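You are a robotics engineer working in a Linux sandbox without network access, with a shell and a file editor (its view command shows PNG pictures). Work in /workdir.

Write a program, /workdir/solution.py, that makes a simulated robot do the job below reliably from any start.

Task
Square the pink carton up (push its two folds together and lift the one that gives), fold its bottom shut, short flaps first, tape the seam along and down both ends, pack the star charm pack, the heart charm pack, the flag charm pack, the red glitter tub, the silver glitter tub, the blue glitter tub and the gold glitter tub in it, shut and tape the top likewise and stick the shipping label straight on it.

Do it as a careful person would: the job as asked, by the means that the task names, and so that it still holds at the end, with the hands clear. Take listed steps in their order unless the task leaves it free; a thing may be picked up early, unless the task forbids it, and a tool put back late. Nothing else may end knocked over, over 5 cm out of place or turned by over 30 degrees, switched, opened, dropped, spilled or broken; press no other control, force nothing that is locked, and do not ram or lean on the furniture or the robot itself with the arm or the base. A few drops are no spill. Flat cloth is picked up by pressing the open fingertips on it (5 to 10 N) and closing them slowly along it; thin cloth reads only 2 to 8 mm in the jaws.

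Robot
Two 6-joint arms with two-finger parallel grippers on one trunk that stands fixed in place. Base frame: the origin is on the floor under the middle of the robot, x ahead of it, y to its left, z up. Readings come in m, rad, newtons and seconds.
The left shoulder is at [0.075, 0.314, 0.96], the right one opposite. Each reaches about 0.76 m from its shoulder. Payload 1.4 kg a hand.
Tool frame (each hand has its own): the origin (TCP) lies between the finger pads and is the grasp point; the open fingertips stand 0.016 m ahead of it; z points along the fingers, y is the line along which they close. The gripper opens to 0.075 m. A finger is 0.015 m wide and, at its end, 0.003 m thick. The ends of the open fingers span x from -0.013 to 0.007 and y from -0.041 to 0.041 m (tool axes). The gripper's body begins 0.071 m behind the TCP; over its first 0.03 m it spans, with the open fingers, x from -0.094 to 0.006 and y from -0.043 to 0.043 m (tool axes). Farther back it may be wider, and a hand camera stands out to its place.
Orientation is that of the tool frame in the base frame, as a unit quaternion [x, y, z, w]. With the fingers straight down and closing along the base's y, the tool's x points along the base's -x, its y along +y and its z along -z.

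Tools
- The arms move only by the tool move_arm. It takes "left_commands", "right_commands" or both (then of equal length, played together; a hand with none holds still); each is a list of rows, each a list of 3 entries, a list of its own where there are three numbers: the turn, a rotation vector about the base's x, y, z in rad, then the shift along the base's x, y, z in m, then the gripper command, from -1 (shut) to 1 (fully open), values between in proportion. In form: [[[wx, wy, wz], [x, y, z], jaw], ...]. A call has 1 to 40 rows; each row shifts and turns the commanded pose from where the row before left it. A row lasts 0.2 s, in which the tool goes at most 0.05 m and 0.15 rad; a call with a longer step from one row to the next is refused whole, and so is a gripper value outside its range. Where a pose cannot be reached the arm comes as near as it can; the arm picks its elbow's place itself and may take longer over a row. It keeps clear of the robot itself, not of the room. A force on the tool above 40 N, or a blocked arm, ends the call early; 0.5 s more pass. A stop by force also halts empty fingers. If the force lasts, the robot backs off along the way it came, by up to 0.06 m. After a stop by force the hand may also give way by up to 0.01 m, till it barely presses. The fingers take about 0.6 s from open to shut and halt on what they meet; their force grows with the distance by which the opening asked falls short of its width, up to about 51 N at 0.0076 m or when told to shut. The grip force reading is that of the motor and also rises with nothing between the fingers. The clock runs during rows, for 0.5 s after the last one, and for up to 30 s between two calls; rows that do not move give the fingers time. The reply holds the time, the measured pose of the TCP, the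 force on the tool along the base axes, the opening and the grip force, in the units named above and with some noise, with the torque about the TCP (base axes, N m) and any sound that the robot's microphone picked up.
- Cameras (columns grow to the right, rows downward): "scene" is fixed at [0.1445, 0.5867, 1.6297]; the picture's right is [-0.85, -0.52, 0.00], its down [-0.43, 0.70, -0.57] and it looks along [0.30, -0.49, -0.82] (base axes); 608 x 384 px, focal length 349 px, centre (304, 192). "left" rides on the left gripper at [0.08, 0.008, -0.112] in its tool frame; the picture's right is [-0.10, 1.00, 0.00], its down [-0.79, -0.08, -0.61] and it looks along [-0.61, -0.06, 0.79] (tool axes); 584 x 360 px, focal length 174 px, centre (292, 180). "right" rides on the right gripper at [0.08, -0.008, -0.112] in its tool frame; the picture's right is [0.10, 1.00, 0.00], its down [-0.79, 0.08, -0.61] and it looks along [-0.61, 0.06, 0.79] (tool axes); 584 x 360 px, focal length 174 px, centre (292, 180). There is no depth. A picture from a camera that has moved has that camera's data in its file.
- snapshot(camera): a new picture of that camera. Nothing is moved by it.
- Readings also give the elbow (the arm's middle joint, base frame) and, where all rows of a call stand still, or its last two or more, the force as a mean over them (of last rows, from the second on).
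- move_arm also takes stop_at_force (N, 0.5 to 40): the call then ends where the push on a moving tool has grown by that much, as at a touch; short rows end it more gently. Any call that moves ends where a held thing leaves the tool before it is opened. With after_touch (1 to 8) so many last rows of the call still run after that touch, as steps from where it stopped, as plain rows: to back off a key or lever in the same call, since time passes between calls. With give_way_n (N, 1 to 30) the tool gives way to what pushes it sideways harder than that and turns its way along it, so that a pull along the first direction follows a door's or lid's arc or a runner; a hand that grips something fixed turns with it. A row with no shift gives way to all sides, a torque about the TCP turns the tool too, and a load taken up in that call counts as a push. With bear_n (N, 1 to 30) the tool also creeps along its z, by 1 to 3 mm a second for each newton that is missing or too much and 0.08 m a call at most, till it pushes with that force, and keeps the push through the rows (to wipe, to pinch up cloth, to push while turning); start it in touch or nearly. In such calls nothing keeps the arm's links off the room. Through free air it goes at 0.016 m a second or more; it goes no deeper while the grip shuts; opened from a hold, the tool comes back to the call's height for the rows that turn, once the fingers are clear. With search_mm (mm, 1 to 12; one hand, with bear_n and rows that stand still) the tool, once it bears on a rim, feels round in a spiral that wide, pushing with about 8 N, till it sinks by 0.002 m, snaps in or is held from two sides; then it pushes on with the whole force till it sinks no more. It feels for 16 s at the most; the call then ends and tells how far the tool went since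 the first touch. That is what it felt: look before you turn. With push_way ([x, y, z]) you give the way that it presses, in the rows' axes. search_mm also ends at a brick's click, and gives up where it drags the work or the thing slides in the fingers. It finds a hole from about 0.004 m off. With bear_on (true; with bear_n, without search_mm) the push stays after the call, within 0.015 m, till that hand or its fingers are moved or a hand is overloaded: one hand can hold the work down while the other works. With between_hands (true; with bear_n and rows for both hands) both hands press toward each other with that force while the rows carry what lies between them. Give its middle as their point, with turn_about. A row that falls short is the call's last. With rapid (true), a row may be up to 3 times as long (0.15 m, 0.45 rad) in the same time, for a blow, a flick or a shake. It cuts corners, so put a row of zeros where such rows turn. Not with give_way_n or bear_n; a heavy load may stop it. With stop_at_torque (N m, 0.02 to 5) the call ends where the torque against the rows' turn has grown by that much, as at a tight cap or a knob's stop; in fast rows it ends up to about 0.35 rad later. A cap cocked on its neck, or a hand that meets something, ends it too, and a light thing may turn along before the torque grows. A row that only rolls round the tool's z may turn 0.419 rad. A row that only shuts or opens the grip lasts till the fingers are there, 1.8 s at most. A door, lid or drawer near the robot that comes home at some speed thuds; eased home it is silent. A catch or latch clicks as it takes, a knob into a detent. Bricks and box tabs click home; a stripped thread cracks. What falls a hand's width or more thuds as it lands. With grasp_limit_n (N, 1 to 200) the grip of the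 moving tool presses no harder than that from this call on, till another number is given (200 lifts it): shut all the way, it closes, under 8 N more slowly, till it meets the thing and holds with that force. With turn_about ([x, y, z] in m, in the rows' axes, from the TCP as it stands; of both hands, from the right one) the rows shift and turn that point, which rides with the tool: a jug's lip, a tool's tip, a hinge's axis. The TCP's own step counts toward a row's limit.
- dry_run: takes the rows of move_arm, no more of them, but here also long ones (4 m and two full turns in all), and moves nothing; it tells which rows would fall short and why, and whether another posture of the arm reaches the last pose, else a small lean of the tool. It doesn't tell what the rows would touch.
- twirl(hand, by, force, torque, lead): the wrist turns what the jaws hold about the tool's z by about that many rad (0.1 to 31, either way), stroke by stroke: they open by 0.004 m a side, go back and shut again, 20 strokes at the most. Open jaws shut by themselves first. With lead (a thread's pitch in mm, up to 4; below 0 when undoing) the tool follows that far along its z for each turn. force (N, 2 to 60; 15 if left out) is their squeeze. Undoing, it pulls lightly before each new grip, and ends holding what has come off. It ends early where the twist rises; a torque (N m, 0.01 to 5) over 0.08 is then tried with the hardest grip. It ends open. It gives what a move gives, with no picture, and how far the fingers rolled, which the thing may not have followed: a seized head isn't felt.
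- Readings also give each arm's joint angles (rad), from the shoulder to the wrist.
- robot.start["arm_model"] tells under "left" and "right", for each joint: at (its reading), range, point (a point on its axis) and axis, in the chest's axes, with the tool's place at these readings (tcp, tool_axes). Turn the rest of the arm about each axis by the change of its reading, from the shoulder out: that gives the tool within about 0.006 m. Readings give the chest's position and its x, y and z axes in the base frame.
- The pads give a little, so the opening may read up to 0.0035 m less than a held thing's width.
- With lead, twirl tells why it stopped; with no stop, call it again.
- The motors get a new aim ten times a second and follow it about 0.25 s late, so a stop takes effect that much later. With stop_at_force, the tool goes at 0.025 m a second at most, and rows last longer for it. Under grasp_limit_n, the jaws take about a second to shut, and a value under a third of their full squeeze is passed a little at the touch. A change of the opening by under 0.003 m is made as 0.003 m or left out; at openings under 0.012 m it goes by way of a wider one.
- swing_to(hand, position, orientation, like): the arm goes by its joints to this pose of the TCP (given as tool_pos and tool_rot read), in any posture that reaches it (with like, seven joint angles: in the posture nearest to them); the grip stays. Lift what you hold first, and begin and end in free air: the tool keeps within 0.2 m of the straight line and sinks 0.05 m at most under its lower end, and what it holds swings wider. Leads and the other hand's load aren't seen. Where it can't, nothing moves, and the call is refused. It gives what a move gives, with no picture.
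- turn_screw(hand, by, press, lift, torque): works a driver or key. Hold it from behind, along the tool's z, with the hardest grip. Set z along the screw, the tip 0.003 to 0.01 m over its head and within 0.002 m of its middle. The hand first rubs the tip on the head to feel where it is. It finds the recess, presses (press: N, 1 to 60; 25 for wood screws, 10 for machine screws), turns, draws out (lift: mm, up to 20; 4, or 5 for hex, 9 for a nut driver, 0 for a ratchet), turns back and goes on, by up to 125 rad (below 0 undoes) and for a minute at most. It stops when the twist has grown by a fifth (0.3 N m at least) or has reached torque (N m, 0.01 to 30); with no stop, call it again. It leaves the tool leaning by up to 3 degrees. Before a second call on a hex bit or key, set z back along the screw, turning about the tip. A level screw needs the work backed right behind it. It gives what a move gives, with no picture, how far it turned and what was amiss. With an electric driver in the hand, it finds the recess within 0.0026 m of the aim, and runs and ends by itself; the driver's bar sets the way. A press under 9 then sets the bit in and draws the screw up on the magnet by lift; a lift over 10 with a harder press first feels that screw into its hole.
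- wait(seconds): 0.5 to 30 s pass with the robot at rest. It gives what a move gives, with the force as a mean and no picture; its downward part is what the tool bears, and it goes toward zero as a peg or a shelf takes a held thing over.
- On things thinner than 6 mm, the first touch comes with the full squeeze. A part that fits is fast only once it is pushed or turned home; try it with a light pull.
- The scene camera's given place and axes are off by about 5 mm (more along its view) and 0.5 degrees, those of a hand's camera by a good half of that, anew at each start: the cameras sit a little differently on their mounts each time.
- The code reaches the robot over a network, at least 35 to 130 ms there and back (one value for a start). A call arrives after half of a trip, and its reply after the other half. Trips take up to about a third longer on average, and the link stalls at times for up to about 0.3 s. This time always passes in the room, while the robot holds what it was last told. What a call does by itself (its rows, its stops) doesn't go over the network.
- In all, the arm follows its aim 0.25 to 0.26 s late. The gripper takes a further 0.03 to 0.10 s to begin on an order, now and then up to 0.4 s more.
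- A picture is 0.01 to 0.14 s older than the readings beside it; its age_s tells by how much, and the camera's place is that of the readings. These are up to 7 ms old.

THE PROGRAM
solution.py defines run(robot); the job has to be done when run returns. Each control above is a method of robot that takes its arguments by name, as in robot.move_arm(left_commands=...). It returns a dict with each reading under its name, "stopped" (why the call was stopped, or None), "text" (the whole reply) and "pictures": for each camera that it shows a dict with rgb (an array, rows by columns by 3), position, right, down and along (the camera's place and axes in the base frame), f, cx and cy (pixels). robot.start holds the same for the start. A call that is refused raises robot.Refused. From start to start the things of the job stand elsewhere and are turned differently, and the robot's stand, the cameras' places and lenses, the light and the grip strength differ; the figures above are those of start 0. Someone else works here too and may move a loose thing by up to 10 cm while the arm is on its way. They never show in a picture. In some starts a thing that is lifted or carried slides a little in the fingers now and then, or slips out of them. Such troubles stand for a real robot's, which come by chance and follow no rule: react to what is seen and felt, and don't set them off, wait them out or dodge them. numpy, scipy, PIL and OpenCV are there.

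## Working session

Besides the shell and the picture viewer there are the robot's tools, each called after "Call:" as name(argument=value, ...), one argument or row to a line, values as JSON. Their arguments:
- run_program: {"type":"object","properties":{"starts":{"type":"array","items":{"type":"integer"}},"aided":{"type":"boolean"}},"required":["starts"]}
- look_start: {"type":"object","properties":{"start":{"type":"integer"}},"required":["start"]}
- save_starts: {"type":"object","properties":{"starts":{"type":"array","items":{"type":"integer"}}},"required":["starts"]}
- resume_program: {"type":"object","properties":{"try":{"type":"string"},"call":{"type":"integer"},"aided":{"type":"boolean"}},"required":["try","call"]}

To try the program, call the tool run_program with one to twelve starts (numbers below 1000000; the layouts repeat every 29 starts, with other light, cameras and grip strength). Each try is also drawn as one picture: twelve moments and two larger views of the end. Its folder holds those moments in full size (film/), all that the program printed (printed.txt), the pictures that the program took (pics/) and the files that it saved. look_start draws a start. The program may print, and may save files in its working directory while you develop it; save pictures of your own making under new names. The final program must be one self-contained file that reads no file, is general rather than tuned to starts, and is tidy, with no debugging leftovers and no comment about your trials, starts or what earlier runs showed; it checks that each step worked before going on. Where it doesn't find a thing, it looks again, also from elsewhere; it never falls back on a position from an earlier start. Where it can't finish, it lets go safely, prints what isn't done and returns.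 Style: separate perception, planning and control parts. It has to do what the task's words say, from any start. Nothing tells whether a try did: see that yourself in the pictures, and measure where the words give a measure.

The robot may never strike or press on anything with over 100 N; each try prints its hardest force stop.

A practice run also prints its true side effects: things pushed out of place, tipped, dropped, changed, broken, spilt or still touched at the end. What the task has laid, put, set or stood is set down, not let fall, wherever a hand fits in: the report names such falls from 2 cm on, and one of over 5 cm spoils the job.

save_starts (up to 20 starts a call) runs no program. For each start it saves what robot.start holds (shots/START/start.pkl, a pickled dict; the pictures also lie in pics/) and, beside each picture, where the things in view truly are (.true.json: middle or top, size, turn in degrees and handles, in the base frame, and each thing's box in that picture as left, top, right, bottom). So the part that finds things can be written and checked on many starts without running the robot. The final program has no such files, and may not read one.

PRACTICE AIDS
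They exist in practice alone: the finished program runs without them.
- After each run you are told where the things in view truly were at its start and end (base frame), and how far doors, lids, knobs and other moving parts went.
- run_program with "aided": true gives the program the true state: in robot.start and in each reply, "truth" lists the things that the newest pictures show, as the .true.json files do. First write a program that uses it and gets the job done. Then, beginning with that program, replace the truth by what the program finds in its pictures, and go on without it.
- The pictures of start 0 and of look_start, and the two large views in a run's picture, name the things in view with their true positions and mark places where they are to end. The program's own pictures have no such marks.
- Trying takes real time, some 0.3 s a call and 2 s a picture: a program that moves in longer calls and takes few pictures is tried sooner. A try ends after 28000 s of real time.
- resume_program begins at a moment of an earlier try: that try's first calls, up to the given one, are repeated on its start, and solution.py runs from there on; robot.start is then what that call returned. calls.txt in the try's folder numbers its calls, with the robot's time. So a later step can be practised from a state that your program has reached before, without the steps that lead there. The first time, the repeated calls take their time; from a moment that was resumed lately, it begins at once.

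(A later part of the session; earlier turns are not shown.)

```bash
cd /workdir; ls; ls prog src; wc -l prog/*.py src/*.py
```

```text
calib.pkl
calib.py
calib2.py
calib3.py
corr.pkl
fake.py
fake2.py
fk.py
lay.py
mont.py
pics
pr.sh
prog
rect.py
runs
shots
solution.py
src
start0
t1.py
t2.py
t2b.py
t3.py
t4.py
t5.py
t5b.py
t6.py
t7.py
t8.py
t9.py
top.py
up.py
v
vk.py
prog:
a_geometry.py
b_things.py
c_sight.py
d_finders.py
e_routes.py
f_poses.py
g_rig.py

src:
__pycache__
ctl.py
dev.py
exp.py
exp2.py
exp3.py
exp4.py
kin.py
route.py
vis.py
  183 prog/a_geometry.py
  117 prog/b_things.py
  168 prog/c_sight.py
    1 prog/d_finders.py
   50 prog/e_routes.py
    1 prog/f_poses.py
  196 prog/g_rig.py
  184 src/ctl.py
   98 src/dev.py
  106 src/exp.py
  147 src/exp2.py
   28 src/exp3.py
   31 src/exp4.py
  132 src/kin.py
   63 src/route.py
  144 src/vis.py
 1649 total
```

```bash
cd /workdir; cat solution.py; cat prog/a_geometry.py
```

```text
import sys,pickle; sys.path.insert(0,'/workdir/prog')
from g_rig import *
SURVEY={'left':[(0.72,-0.03,2.58,-0.67,1.26,-1.58),(0.38,-0.25,2.28,0.17,0.86,-0.66),(0.14,0.72,1.28,1.02,0.6,0.34),(1.02,0.94,1.03,0.26,1.57,1.59),(0.5,0.13,2.58,-0.6,1.26,1.69),(1.03,0.69,0.9,1.17,2.18,0.06),(1.14,1.27,0.67,0.06,2.15,-0.92)],
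'right':[(-0.32,0.02,2.58,-0.75,1.69,-1.56),(-0.66,0.07,2.07,0.48,1.0,-0.82),(-0.91,0.63,1.66,0.93,0.44,-0.46),(-0.12,0.66,1.41,1.22,1.03,0.39),(1.06,0.61,1.61,0.93,2.56,-0.74),(0.86,0.36,1.88,0.77,2.56,1.1),(0.6,0.0,2.57,-0.64,1.84,1.56)]}
PARK={h:frame((0.3,0.42*SIDE[h],0.98),pointing(0,20)) for h in HANDS}
def run(robot):
    r=Rig(robot); S=FURNITURE+[Solid(frame(),(0.2,-1,0),(1,1,0.83)),Solid(frame(),(0.6,-0.6,0),(1,0.1,1.05))]; data=[]
    def shot(c,tag):
        s=robot.snapshot(camera=c); data.append(dict(camera=c,tag=tag,picture=s['pictures'][c],truth=s.get('truth'),now={k:v for k,v in r.now.items() if k not in('pictures','truth','text')}))
    def go(g):
        try: r.travel(g,S,OPEN)
        except Trouble as e: print(e,[v for k,v in r.now.items() if 'reach' in k])
    go(PARK); shot('scene','park')
    for h in HANDS:
        shot(h,'park')
        for q in SURVEY[h]:
            go({h:ARMS[h].pose(vec(*q))}); shot(h,'calib')
        for T in ([eye((0.5,0.0,TABLE),0.34,pointing(-40,22)),eye((0.5,0.17,TABLE),0.34,pointing(-15,18))] if h=='left' else [eye((0.5,-0.55,TABLE),0.34,pointing(-25,22))]):
            go({h:T}); shot(h,'top')
        go({h:PARK[h]})
    pickle.dump(data,open('data.pkl','wb')); print(r.now['time'])
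"""Squares up a flat carton, tapes its bottom, packs it, tapes its top and labels it, with two soft arms."""
import itertools
import re
from dataclasses import dataclass, replace

import cv2
import numpy as np

# ---------------------------------------------------------------------------------------------------------------------
# Geometry and kinematics. Lengths are in metres; angles are in degrees, except joint values and rotation vectors.
# ---------------------------------------------------------------------------------------------------------------------

HANDS = ("left", "right")
SIDE = {"left": 1.0, "right": -1.0}
OTHER = {"left": "right", "right": "left"}
X, Y, Z = np.eye(3)
DOWN = np.diag([-1.0, 1.0, -1.0])
TABLE = 0.74


def vec(*values):
    return np.array(values, float)


def unit(v):
    return np.asarray(v, float) / np.linalg.norm(v)


def sin(angle):
    return np.sin(np.radians(angle))


def cos(angle):
    return np.cos(np.radians(angle))


def bearing(v):
    return np.degrees(np.arctan2(v[1], v[0]))


def wrap(angle, period=360.0):
    return (angle + period / 2) % period - period / 2


def matrix(turn):
    return cv2.Rodrigues(np.asarray(turn, float))[0]


def rot(axis, angle):
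    return matrix(np.asarray(axis, float) * np.radians(angle))


def rotvec(R):
    skew = vec(R[2, 1] - R[1, 2], R[0, 2] - R[2, 0], R[1, 0] - R[0, 1]) / 2
    return skew if np.trace(R) > 2.9999 else cv2.Rodrigues(np.ascontiguousarray(R))[0].ravel()


def frame(p=(0, 0, 0), R=None):
    T = np.eye(4)
    T[:3, 3] = p
    if R is not None:
        T[:3, :3] = R
    return T


def twist(values):
    """The small displacement given by a shift and a rotation vector."""
    return frame(values[:3], matrix(values[3:]))


def upright(place, yaw, height=TABLE):
    return frame((place[0], place[1], height), rot(Z, yaw))


def inv(T):
    return frame(-T[:3, :3].T @ T[:3, 3], T[:3, :3].T)


def apply(T, points):
    return np.asarray(points, float) @ T[:3, :3].T + T[:3, 3]


def shifted(T, shift):
    return frame(T[:3, 3] + shift, T[:3, :3])


def axes(z, x=None, y=None):
    """The orientation with its z exactly and its x or y as nearly as given."""
    z = unit(z)
    x = np.cross(y, z) if x is None else np.asarray(x, float)
    x = unit(x - np.dot(x, z) * z)
    return np.column_stack([x, np.cross(z, x), z])


def pointing(yaw=0.0, pitch=0.0, roll=0.0, spin=0.0):
    """A tool's orientation: pitched forward from straight down, leant to the left by roll, turned to a yaw."""
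    return rot(Z, yaw) @ rot(Y, -pitch) @ rot(X, roll) @ DOWN @ rot(Z, spin)


def blend(A, B, s):
    return frame(A[:3, 3] + s * (B[:3, 3] - A[:3, 3]), matrix(s * rotvec(B[:3, :3] @ A[:3, :3].T)) @ A[:3, :3])


def gap(A, B):
    """Distance and angle (rad) between two poses."""
    return np.linalg.norm(B[:3, 3] - A[:3, 3]), np.linalg.norm(rotvec(B[:3, :3] @ A[:3, :3].T))


def block(low, high):
    return np.array(list(itertools.product(*zip(low, high))), float)


def drum(centre, radius, low, high, corners=24):
    around = np.linspace(0, 360, corners, endpoint=False)
    return np.array([(centre[0] + radius * cos(a), centre[1] + radius * sin(a), z) for z in (low, high) for a in around])


class Arm:
    """Closed-form kinematics of one arm; joint values as the robot reads them, without the fixed third."""

    LOW = vec(-2.583, -1.536, 0.035, -1.536, 0.035, -2.059)
    HIGH = vec(3.019, 2.059, 3.054, 1.536, 3.107, 2.059)
    UPPER, FORE, FORE_TILT = 0.264, np.hypot(0.245, 0.06), np.arctan2(0.06, 0.245)
    WRIST, TCP = 0.074, vec(0.044, 0.0, 0.1663)
    STIFFNESS = vec(320, 320, 320, 16, 14, 10.5)
    EFFORT = vec(7, 7, 7, 2.2, 1.8, 0.8)
    AHEAD = np.array([[0.0, 0, 1], [0, 1, 0], [-1, 0, 0]])

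    def __init__(self, hand):
        self.sign = -SIDE[hand]
        self.base = vec(0.06, 0.3 * SIDE[hand], 0.96)

    def links(self, q):
        """Shoulder, elbow, wrist pitch and wrist centre points, and the tool's pose."""
        R = matrix(Z * self.sign * q[0])
        shoulder = self.base + R @ (0.02 * X)
        R = R @ matrix(Y * q[1])
        elbow = shoulder + R @ (self.UPPER * Z)
        R = R @ matrix(Y * (q[2] - np.pi / 2))
        pitch = elbow + R @ vec(0.245, 0, 0.06)
        R = R @ matrix(Y * q[3])
        centre = pitch + R @ (self.WRIST * X)
        R = R @ matrix(Z * self.sign * (np.pi / 2 - q[4])) @ matrix(X * self.sign * q[5]) @ self.AHEAD
        return shoulder, elbow, pitch, centre, frame(centre + R @ self.TCP, R)

    def pose(self, q):
        return self.links(q)[-1]

    def jacobian(self, q):
        T, columns = self.pose(q), []
        for step in 1e-5 * np.eye(6):
            U = self.pose(q + step)
            columns.append(np.r_[U[:3, 3] - T[:3, 3], rotvec(U[:3, :3] @ T[:3, :3].T)])
        return np.array(columns).T / 1e-5

    def solve(self, T):
        """Joint values for a pose and the least room (rad) they have to their ends; negative if out of reach."""
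        R = T[:3, :3]
        w = T[:3, 3] - R @ self.TCP - self.base
        heading = np.arctan2(w[1], w[0])
        M = matrix(-heading * Z) @ R @ self.AHEAD.T
        pitch = np.arctan2(-M[2, 0], M[0, 0])
        yaw = np.arcsin(min(1.0, max(-1.0, M[1, 0])))
        roll = np.arctan2(-M[1, 2], M[1, 1])
        if pitch < -np.pi / 2:
            pitch += 2 * np.pi
        r = np.hypot(w[0], w[1]) - 0.02 - self.WRIST * np.cos(pitch)
        h = w[2] + self.WRIST * np.sin(pitch)
        cosine = (r * r + h * h - self.UPPER ** 2 - self.FORE ** 2) / (2 * self.UPPER * self.FORE)
        bend = np.arccos(min(1.0, max(-1.0, cosine)))
        q2 = np.arctan2(r, h) - np.arctan2(self.FORE * np.sin(bend), self.UPPER + self.FORE * np.cos(bend))
        q3 = bend + self.FORE_TILT
        q = vec(self.sign * heading, q2, q3, pitch - q2 - q3 + np.pi / 2, np.pi / 2 - self.sign * yaw, self.sign * roll)
        room = min((q - self.LOW).min(), (self.HIGH - q).min(), bend - 0.1)
        return q, (room if cosine < 1 else 0.9 - cosine)

    def displaced(self, T, change):
        """The pose that the tool has when the joints differ by this much from those that give T."""
        q = self.solve(T)[0]
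        return self.pose(q + change) @ inv(self.pose(q)) @ T


ARMS = {hand: Arm(hand) for hand in HANDS}
```

```bash
cd /workdir; cat prog/b_things.py prog/c_sight.py
```

```text
from a_geometry import *

# ---------------------------------------------------------------------------------------------------------------------
# Models of the robot's hands and of the things of the job
# ---------------------------------------------------------------------------------------------------------------------

TIP = vec(0.0, 0.0, 0.016)
TIP_CORNERS = block((-0.008, -0.003, 0.016), (0.007, 0.003, 0.016))[::2]
HAND_BALLS = np.array([(-0.035, 0.0, -0.052, 0.036), (-0.044, 0.0, -0.1, 0.052), (-0.044, 0.0, -0.14, 0.045),
                       (0.03, 0.0, -0.125, 0.022), (0.085, 0.0, -0.12, 0.028)])
FINGER_BALLS = np.array([(-0.002, 0.002, 0.009, 0.008), (-0.008, 0.005, -0.008, 0.014), (-0.02, 0.006, -0.03, 0.023)])


def balls(hand, q, opening, load=()):
    """Spheres (x, y, z, radius) that wrap a forearm, its hand and what it carries."""
    _, elbow, pitch, centre, T = ARMS[hand].links(q)
    fingers = [(FINGER_BALLS + [0, opening / 2, 0, 0]) * [1, side, 1, 1] for side in (1, -1)]
    local = np.vstack([HAND_BALLS, *fingers, np.reshape(load, (-1, 4))])
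    arm = [[*(elbow + s * (pitch - elbow)), 0.045] for s in np.linspace(0, 1, 5)] + [[*centre, 0.045]]
    return np.vstack([np.column_stack([apply(T, local[:, :3]), local[:, 3]]), arm])


def finger_parts(opening):
    """The two fingers as a camera sees them, each in two convex pieces, in the tool's frame."""
    def section(depth, thickness):
        return block((-0.008 - 0.93 * depth, 0.0006, 0.016 - depth), (0.004, thickness, 0.016 - depth))[::2]

    tip, middle, root = section(0, 0.003), section(0.025, 0.0077), section(0.062, 0.023)
    return [(np.vstack(ends) + Y * opening / 2) * [1, side, 1] for side in (1, -1) for ends in ((tip, middle), (middle, root))]


def hand_parts(opening):
    roots = [block((-0.07, opening / 2, -0.072), (0.0, opening / 2 + 0.024, -0.046)) * [1, side, 1] for side in (1, -1)]
    body = [block((-0.094, -0.05, -0.095), (-0.004, 0.05, -0.062)), block((-0.075, -0.03, -0.15), (-0.01, 0.03, -0.09))]
    return finger_parts(opening) + roots + body


class Solid:
    """A box-shaped obstacle between two corners given in a frame."""

    def __init__(self, T, low, high):
        self.pose, self.back, self.low, self.high = T, inv(T), np.array(low, float), np.array(high, float)

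    def corners(self):
        return apply(self.pose, block(self.low, self.high))

    def distance(self, points):
        p = apply(self.back, points)
        beyond = np.maximum(self.low - p, p - self.high)
        return np.linalg.norm(np.maximum(beyond, 0), axis=-1) + np.minimum(beyond.max(-1), 0)


LONG, SHORT, WALL, FLAP, BOARD = 0.2237, 0.153, 0.102, 0.076, 0.0037
SIDES = ("left", "right", "near", "far")


@dataclass(frozen=True)
class Carton:
    """The carton. Its frame lies in the rim of the end being worked on, x along the long walls, z out of that end.

    Standing, that end is up and `place` is under its middle; lying, it faces the robot at a yaw of -90 and `place`
    is the middle of the lower wall. `lean` is how far the short walls are from square, nearly 90 when it is flat.
    """

    place: tuple
    yaw: float
    lean: float = 0.0
    standing: bool = True
    floored: bool = False
    flaps: tuple = (0.0, 0.0, 0.0, 0.0)

    def folded(self, **angles):
        return replace(self, flaps=tuple(angles.get(side, angle) for side, angle in zip(SIDES, self.flaps)))

    def angle(self, side):
        return self.flaps[SIDES.index(side)]

    def across(self):
        return vec(sin(self.lean), cos(self.lean), 0)

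    def depth(self):
        return WALL + (BOARD / 2 if self.floored else FLAP)

    def frame(self):
        if self.standing:
            return upright(self.place, self.yaw, TABLE + self.depth())
        lower = upright(self.place, self.yaw, TABLE + BOARD / 2) @ frame(R=rot(X, 90))
        return lower @ frame(self.across() * SHORT / 2 + Z * WALL / 2 + Y * BOARD / 2 * sin(self.lean) ** 8)

    def hinge(self, side):
        """The frame of a wall's upper hinge in the carton's own: y out of the wall, z along the open flap."""
        sign = 1 if side in ("left", "far") else -1
        layer = BOARD / 2 * sin(self.lean) ** 8
        if side in ("left", "right"):
            return frame(sign * (self.across() * SHORT / 2 + layer * Y), axes(Z, y=sign * Y))
        normal = sign * np.cross(self.across(), Z)
        return frame(sign * LONG / 2 * X + layer * normal - 0.004 * Z, axes(Z, y=normal))

    def flap(self, side, angle=None):
        """The frame of a flap folded inward by an angle: y out of its outer face, z from its hinge to its edge."""
        return self.frame() @ self.hinge(side) @ frame(R=rot(X, self.angle(side) if angle is None else angle))

    def parts(self):
        """The corners of the walls, of the flaps at the working end and of those at the other, four of each."""
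        walls, upper, lower, whole = [], [], [], self.frame()
        for side, angle in zip(SIDES, self.flaps):
            hinge = whole @ self.hinge(side)
            half, height = (LONG / 2, WALL) if side in ("left", "right") else (SHORT / 2, WALL - 0.008)
            flap = block((0.003 - half, -BOARD / 2, 0), (half - 0.003, BOARD / 2, FLAP))
            walls.append(apply(hinge, block((-half, -BOARD / 2, -height), (half, BOARD / 2, 0))))
            upper.append(apply(hinge @ frame(R=rot(X, angle)), flap))
            lower.append(apply(hinge @ frame(-height * Z, rot(X, 90 if self.floored else 180)), flap))
        return walls + upper + lower

    def solid(self):
        points = apply(inv(self.frame()), np.vstack(self.parts()))
        return Solid(self.frame(), points.min(0), points.max(0))
from b_things import *

# ---------------------------------------------------------------------------------------------------------------------
# Perception: pictures, and fitting the outlines of models to them
# ---------------------------------------------------------------------------------------------------------------------


def sample(image, pixels):
    flat = np.asarray(pixels, np.float32).reshape(-1, 2).clip(-1e4, 1e4)
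    padded = np.resize(flat, (-(-len(flat) // 1024) * 1024, 2)).reshape(-1, 1024, 2)
    values = cv2.remap(image, padded[..., 0], padded[..., 1], cv2.INTER_LINEAR, borderMode=cv2.BORDER_REPLICATE)
    return values.reshape((-1,) + image.shape[2:])[:len(flat)].reshape(np.shape(pixels)[:-1] + image.shape[2:])


def balanced(rgb):
    """The picture with its colour cast taken out, judged by the grey table and walls."""
    few = rgb[::3, ::3].reshape(-1, 3)
    log = np.log(few + 4)
    red, blue = log[:, 0] - log[:, 1], log[:, 2] - log[:, 1]
    grey = (few[:, 1] > 50) & (few.max(1) < 250) & (abs(red) < 0.13) & (abs(blue) < 0.2)
    cast = vec(np.median(red[grey]), 0, np.median(blue[grey])) if grey.sum() > 300 else np.zeros(3)
    return (rgb * np.exp(-cast)).astype(np.float32)


def camera_pose(picture):
    return frame(picture["position"], axes(picture["along"], x=picture["right"]))


class View:
    """A picture, the pose of the camera that took it, and which of its pixels the robot itself hides."""

    # Ranges of log(red / green) and log(blue / green), and a mix of the channels that steps across the colour's edge.
    COLOURS = {"pink": ((0.15, 0.85), (-0.06, 0.35), (1.0, -1.8, 0.8)),
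               "orange": ((0.3, 1.5), (-4.0, -0.55), (0.7, 0.3, -1.0)),
               "blue": ((-4.0, -0.25), (0.3, 3.0), (-1.0, 0.0, 1.0))}

    def __init__(self, camera, picture):
        self.camera, self.given = camera, camera_pose(picture)
        self.pose = self.given
        self.rgb = cv2.GaussianBlur(balanced(np.asarray(picture["rgb"], np.float32)), (0, 0), 0.6)
        self.f, self.centre = picture["f"], vec(picture["cx"] - 0.5, picture["cy"] - 0.5)
        self.clear = np.zeros(self.rgb.shape[:2], np.float32)
        self.clear[2:-2, 2:-2] = 1
        self.layers = {}

    def pixels(self, local):
        return local[..., :2] / np.maximum(local[..., 2:], 2e-3) * self.f + self.centre

    def project(self, points):
        return self.pixels(apply(inv(self.pose), points))

    def silhouette(self, parts):
        """The mask of convex parts, given in the camera's frame."""
        mask = np.zeros(self.rgb.shape[:2], np.uint8)
        for part in parts:
            if part[:, 2].max() > 0.01:
                hull = cv2.convexHull((self.pixels(part).clip(-2e4, 2e4) * 16).astype(np.int32))
                cv2.fillConvexPoly(mask, hull, 1, shift=4)
        return mask

    def hide(self, parts, margin=4):
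        mask = self.silhouette([apply(inv(self.pose), part) for part in parts])
        self.clear[cv2.dilate(mask, np.ones((2 * margin + 1,) * 2, np.uint8)) > 0] = 0

    def layer(self, colour):
        """Where a colour is, and a measure of it that changes linearly across an edge."""
        if colour == "black":
            light = self.rgb.mean(2)
            return np.float32(light < 0.45 * np.percentile(light[::4, ::4], 80)), -light
        if colour not in self.layers:
            (red_low, red_high), (blue_low, blue_high), mix = self.COLOURS[colour]
            log = np.log(self.rgb + 4)
            red, blue = log[..., 0] - log[..., 1], log[..., 2] - log[..., 1]
            mask = (red > red_low) & (red < red_high) & (blue > blue_low) & (blue < blue_high) & (self.rgb.max(2) > 28)
            self.layers[colour] = mask.astype(np.float32), self.rgb @ np.float32(mix)
        return self.layers[colour]


def outline(view, parts, spacing=6.0):
    """Points on the joint outline of convex parts in the camera's frame: the two corners that each lies between,
    its share of the way from the first to the second, and the outward normal in the picture."""
    corners = np.vstack(parts)
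    pixels, ends, shares, normals, first = view.pixels(corners), [], [], [], 0
    for part in parts:
        if part[:, 2].min() > 0.01:
            hull = first + cv2.convexHull(np.float32(pixels[first:first + len(part)]), returnPoints=False).ravel()
            for a, b in zip(hull, np.roll(hull, -1)):
                along = pixels[b] - pixels[a]
                length = np.hypot(*along)
                count = min(int(length / spacing + 0.6), 60)
                ends += [(a, b)] * count
                shares += [(k + 0.5) / count for k in range(count)]
                normals += [(along[1] / length, -along[0] / length)] * count if count else []
        first += len(part)
    if not ends:
        return np.zeros((0, 2), int), np.zeros((0, 1)), np.zeros((0, 2))
    ends, shares, normals = np.array(ends), np.array(shares)[:, None], np.array(normals)
    at, covered = view.pixels(between(corners, ends, shares)), view.silhouette(parts).astype(np.float32)
    keep = (sample(view.clear, at) > 0.99) & (sample(covered, at + 1.5 * normals) + sample(covered, at + 4 * normals) < 0.6)
    return ends[keep], shares[keep], normals[keep]


def between(corners, ends, shares):
    return corners[..., ends[:, 0], :] * (1 - shares) + corners[..., ends[:, 1], :] * shares


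def find_edges(view, colour, pixels, normals, reach):
    """Offsets along the normals to where the colour ends, and which of them were found."""
    mask, amount = view.layer(colour)
    steps = np.arange(-reach - 3, reach + 3.01, 0.5)
    lines = pixels[:, None] + steps[None, :, None] * normals[:, None]
    inside, level, clear = sample(mask, lines) > 0.5, sample(amount, lines), sample(view.clear, lines) > 0.99
    slope = level[:, 5:-7] - level[:, 7:-5]
    fits = inside[:, :-12] & inside[:, 3:-9] & ~inside[:, 12:] & clear[:, :-12] & clear[:, 12:] & (slope > 2.0)
    fits &= (slope >= level[:, 4:-8] - level[:, 6:-6]) & (slope >= level[:, 6:-6] - level[:, 8:-4])
    score = np.where(fits, np.sqrt(abs(slope)) * np.exp(-0.5 * (steps[6:-6] / (0.7 * reach)) ** 2), 0)
    best, rows = score.argmax(1), np.arange(len(pixels))
    before, at, after = (level[rows, best + 5 + k] - level[rows, best + 7 + k] for k in (-1, 0, 1))
    fine = 0.5 * (before - after) / np.minimum(before - 2 * at + after, -1e-6)
    return steps[6:-6][best] + 0.5 * np.clip(fine, -1, 1), score[rows, best] > 0


@dataclass
class Fit:
    values: np.ndarray
    covariance: np.ndarray
    agreement: float
    count: int


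def fit_outline(model, start, covariance, views, reaches, wobble=(0.001, 0.002)):
    """Fits the values of a model to the outlines in several views, with a Gaussian prior.

    model(values) gives the convex parts by colour and the pose of each view's camera. Each camera may also be off by
    `wobble` (m, rad) on its own. `agreement` is the share of the visible outline that lies on an edge of its colour.
    """
    prior = np.linalg.inv(covariance)
    own_prior = np.diag(np.repeat(wobble, 3) ** -2.0)
    values, own = np.array(start, float), np.zeros((len(views), 6))
    for reach in reaches:
        tried = [model(values + step) for step in np.vstack([np.zeros(len(values)), 1e-5 * np.eye(len(values))])]
        hessian, gradient, systems, seen, met = prior.copy(), prior @ (start - values), [], 0, 0
        stacked = {colour: np.array([np.vstack(parts[colour]) for parts, _ in tried]) for colour in tried[0][0]}
        for index, view in enumerate(views):
            cameras = np.array([poses[index] for _, poses in tried]) @ twist(own[index])
            rows, errors = [np.zeros((0, len(values) + 6))], [np.zeros(0)]
            for colour, parts in tried[0][0].items():
                ends, shares, normals = outline(view, [apply(inv(cameras[0]), part) for part in parts])
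                if len(ends):
                    points = between((stacked[colour] - cameras[:, None, :3, 3]) @ cameras[:, :3, :3], ends, shares)
                    p = points[0]
                    offsets, found = find_edges(view, colour, view.pixels(p), normals, reach)
                    pull = np.column_stack([normals, -(normals * p[:, :2]).sum(1) / p[:, 2]]) * view.f / p[:, 2:]
                    slopes = ((points[1:] - p) * pull).sum(2).T / 1e-5
                    rows.append(np.hstack([slopes, -pull, np.cross(pull, p)])[found])
                    errors.append(offsets[found])
                    seen, met = seen + len(ends), met + (found & (abs(offsets) < 1.6)).sum()
            J, error = np.vstack(rows), np.concatenate(errors)
            weight = 1 / (1 + (error / (0.3 * reach)) ** 2) / (0.6 + 0.15 * reach) ** 2
            H, g = J.T @ (J * weight[:, None]), J.T @ (weight * error)
            solved = np.linalg.solve(H[-6:, -6:] + own_prior, np.column_stack([H[-6:, :-6], g[-6:] - own_prior @ own[index]]))
            hessian += H[:-6, :-6] - H[:-6, -6:] @ solved[:, :-1]
            gradient += g[:-6] - H[:-6, -6:] @ solved[:, -1]
            systems.append(solved)
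        step = np.linalg.solve(hessian, gradient)
        values = values + step
        own += np.array([solved[:, -1] - solved[:, :-1] @ step for solved in systems])
    return Fit(values, np.linalg.inv(hessian), met / max(seen, 1), int(met))
```

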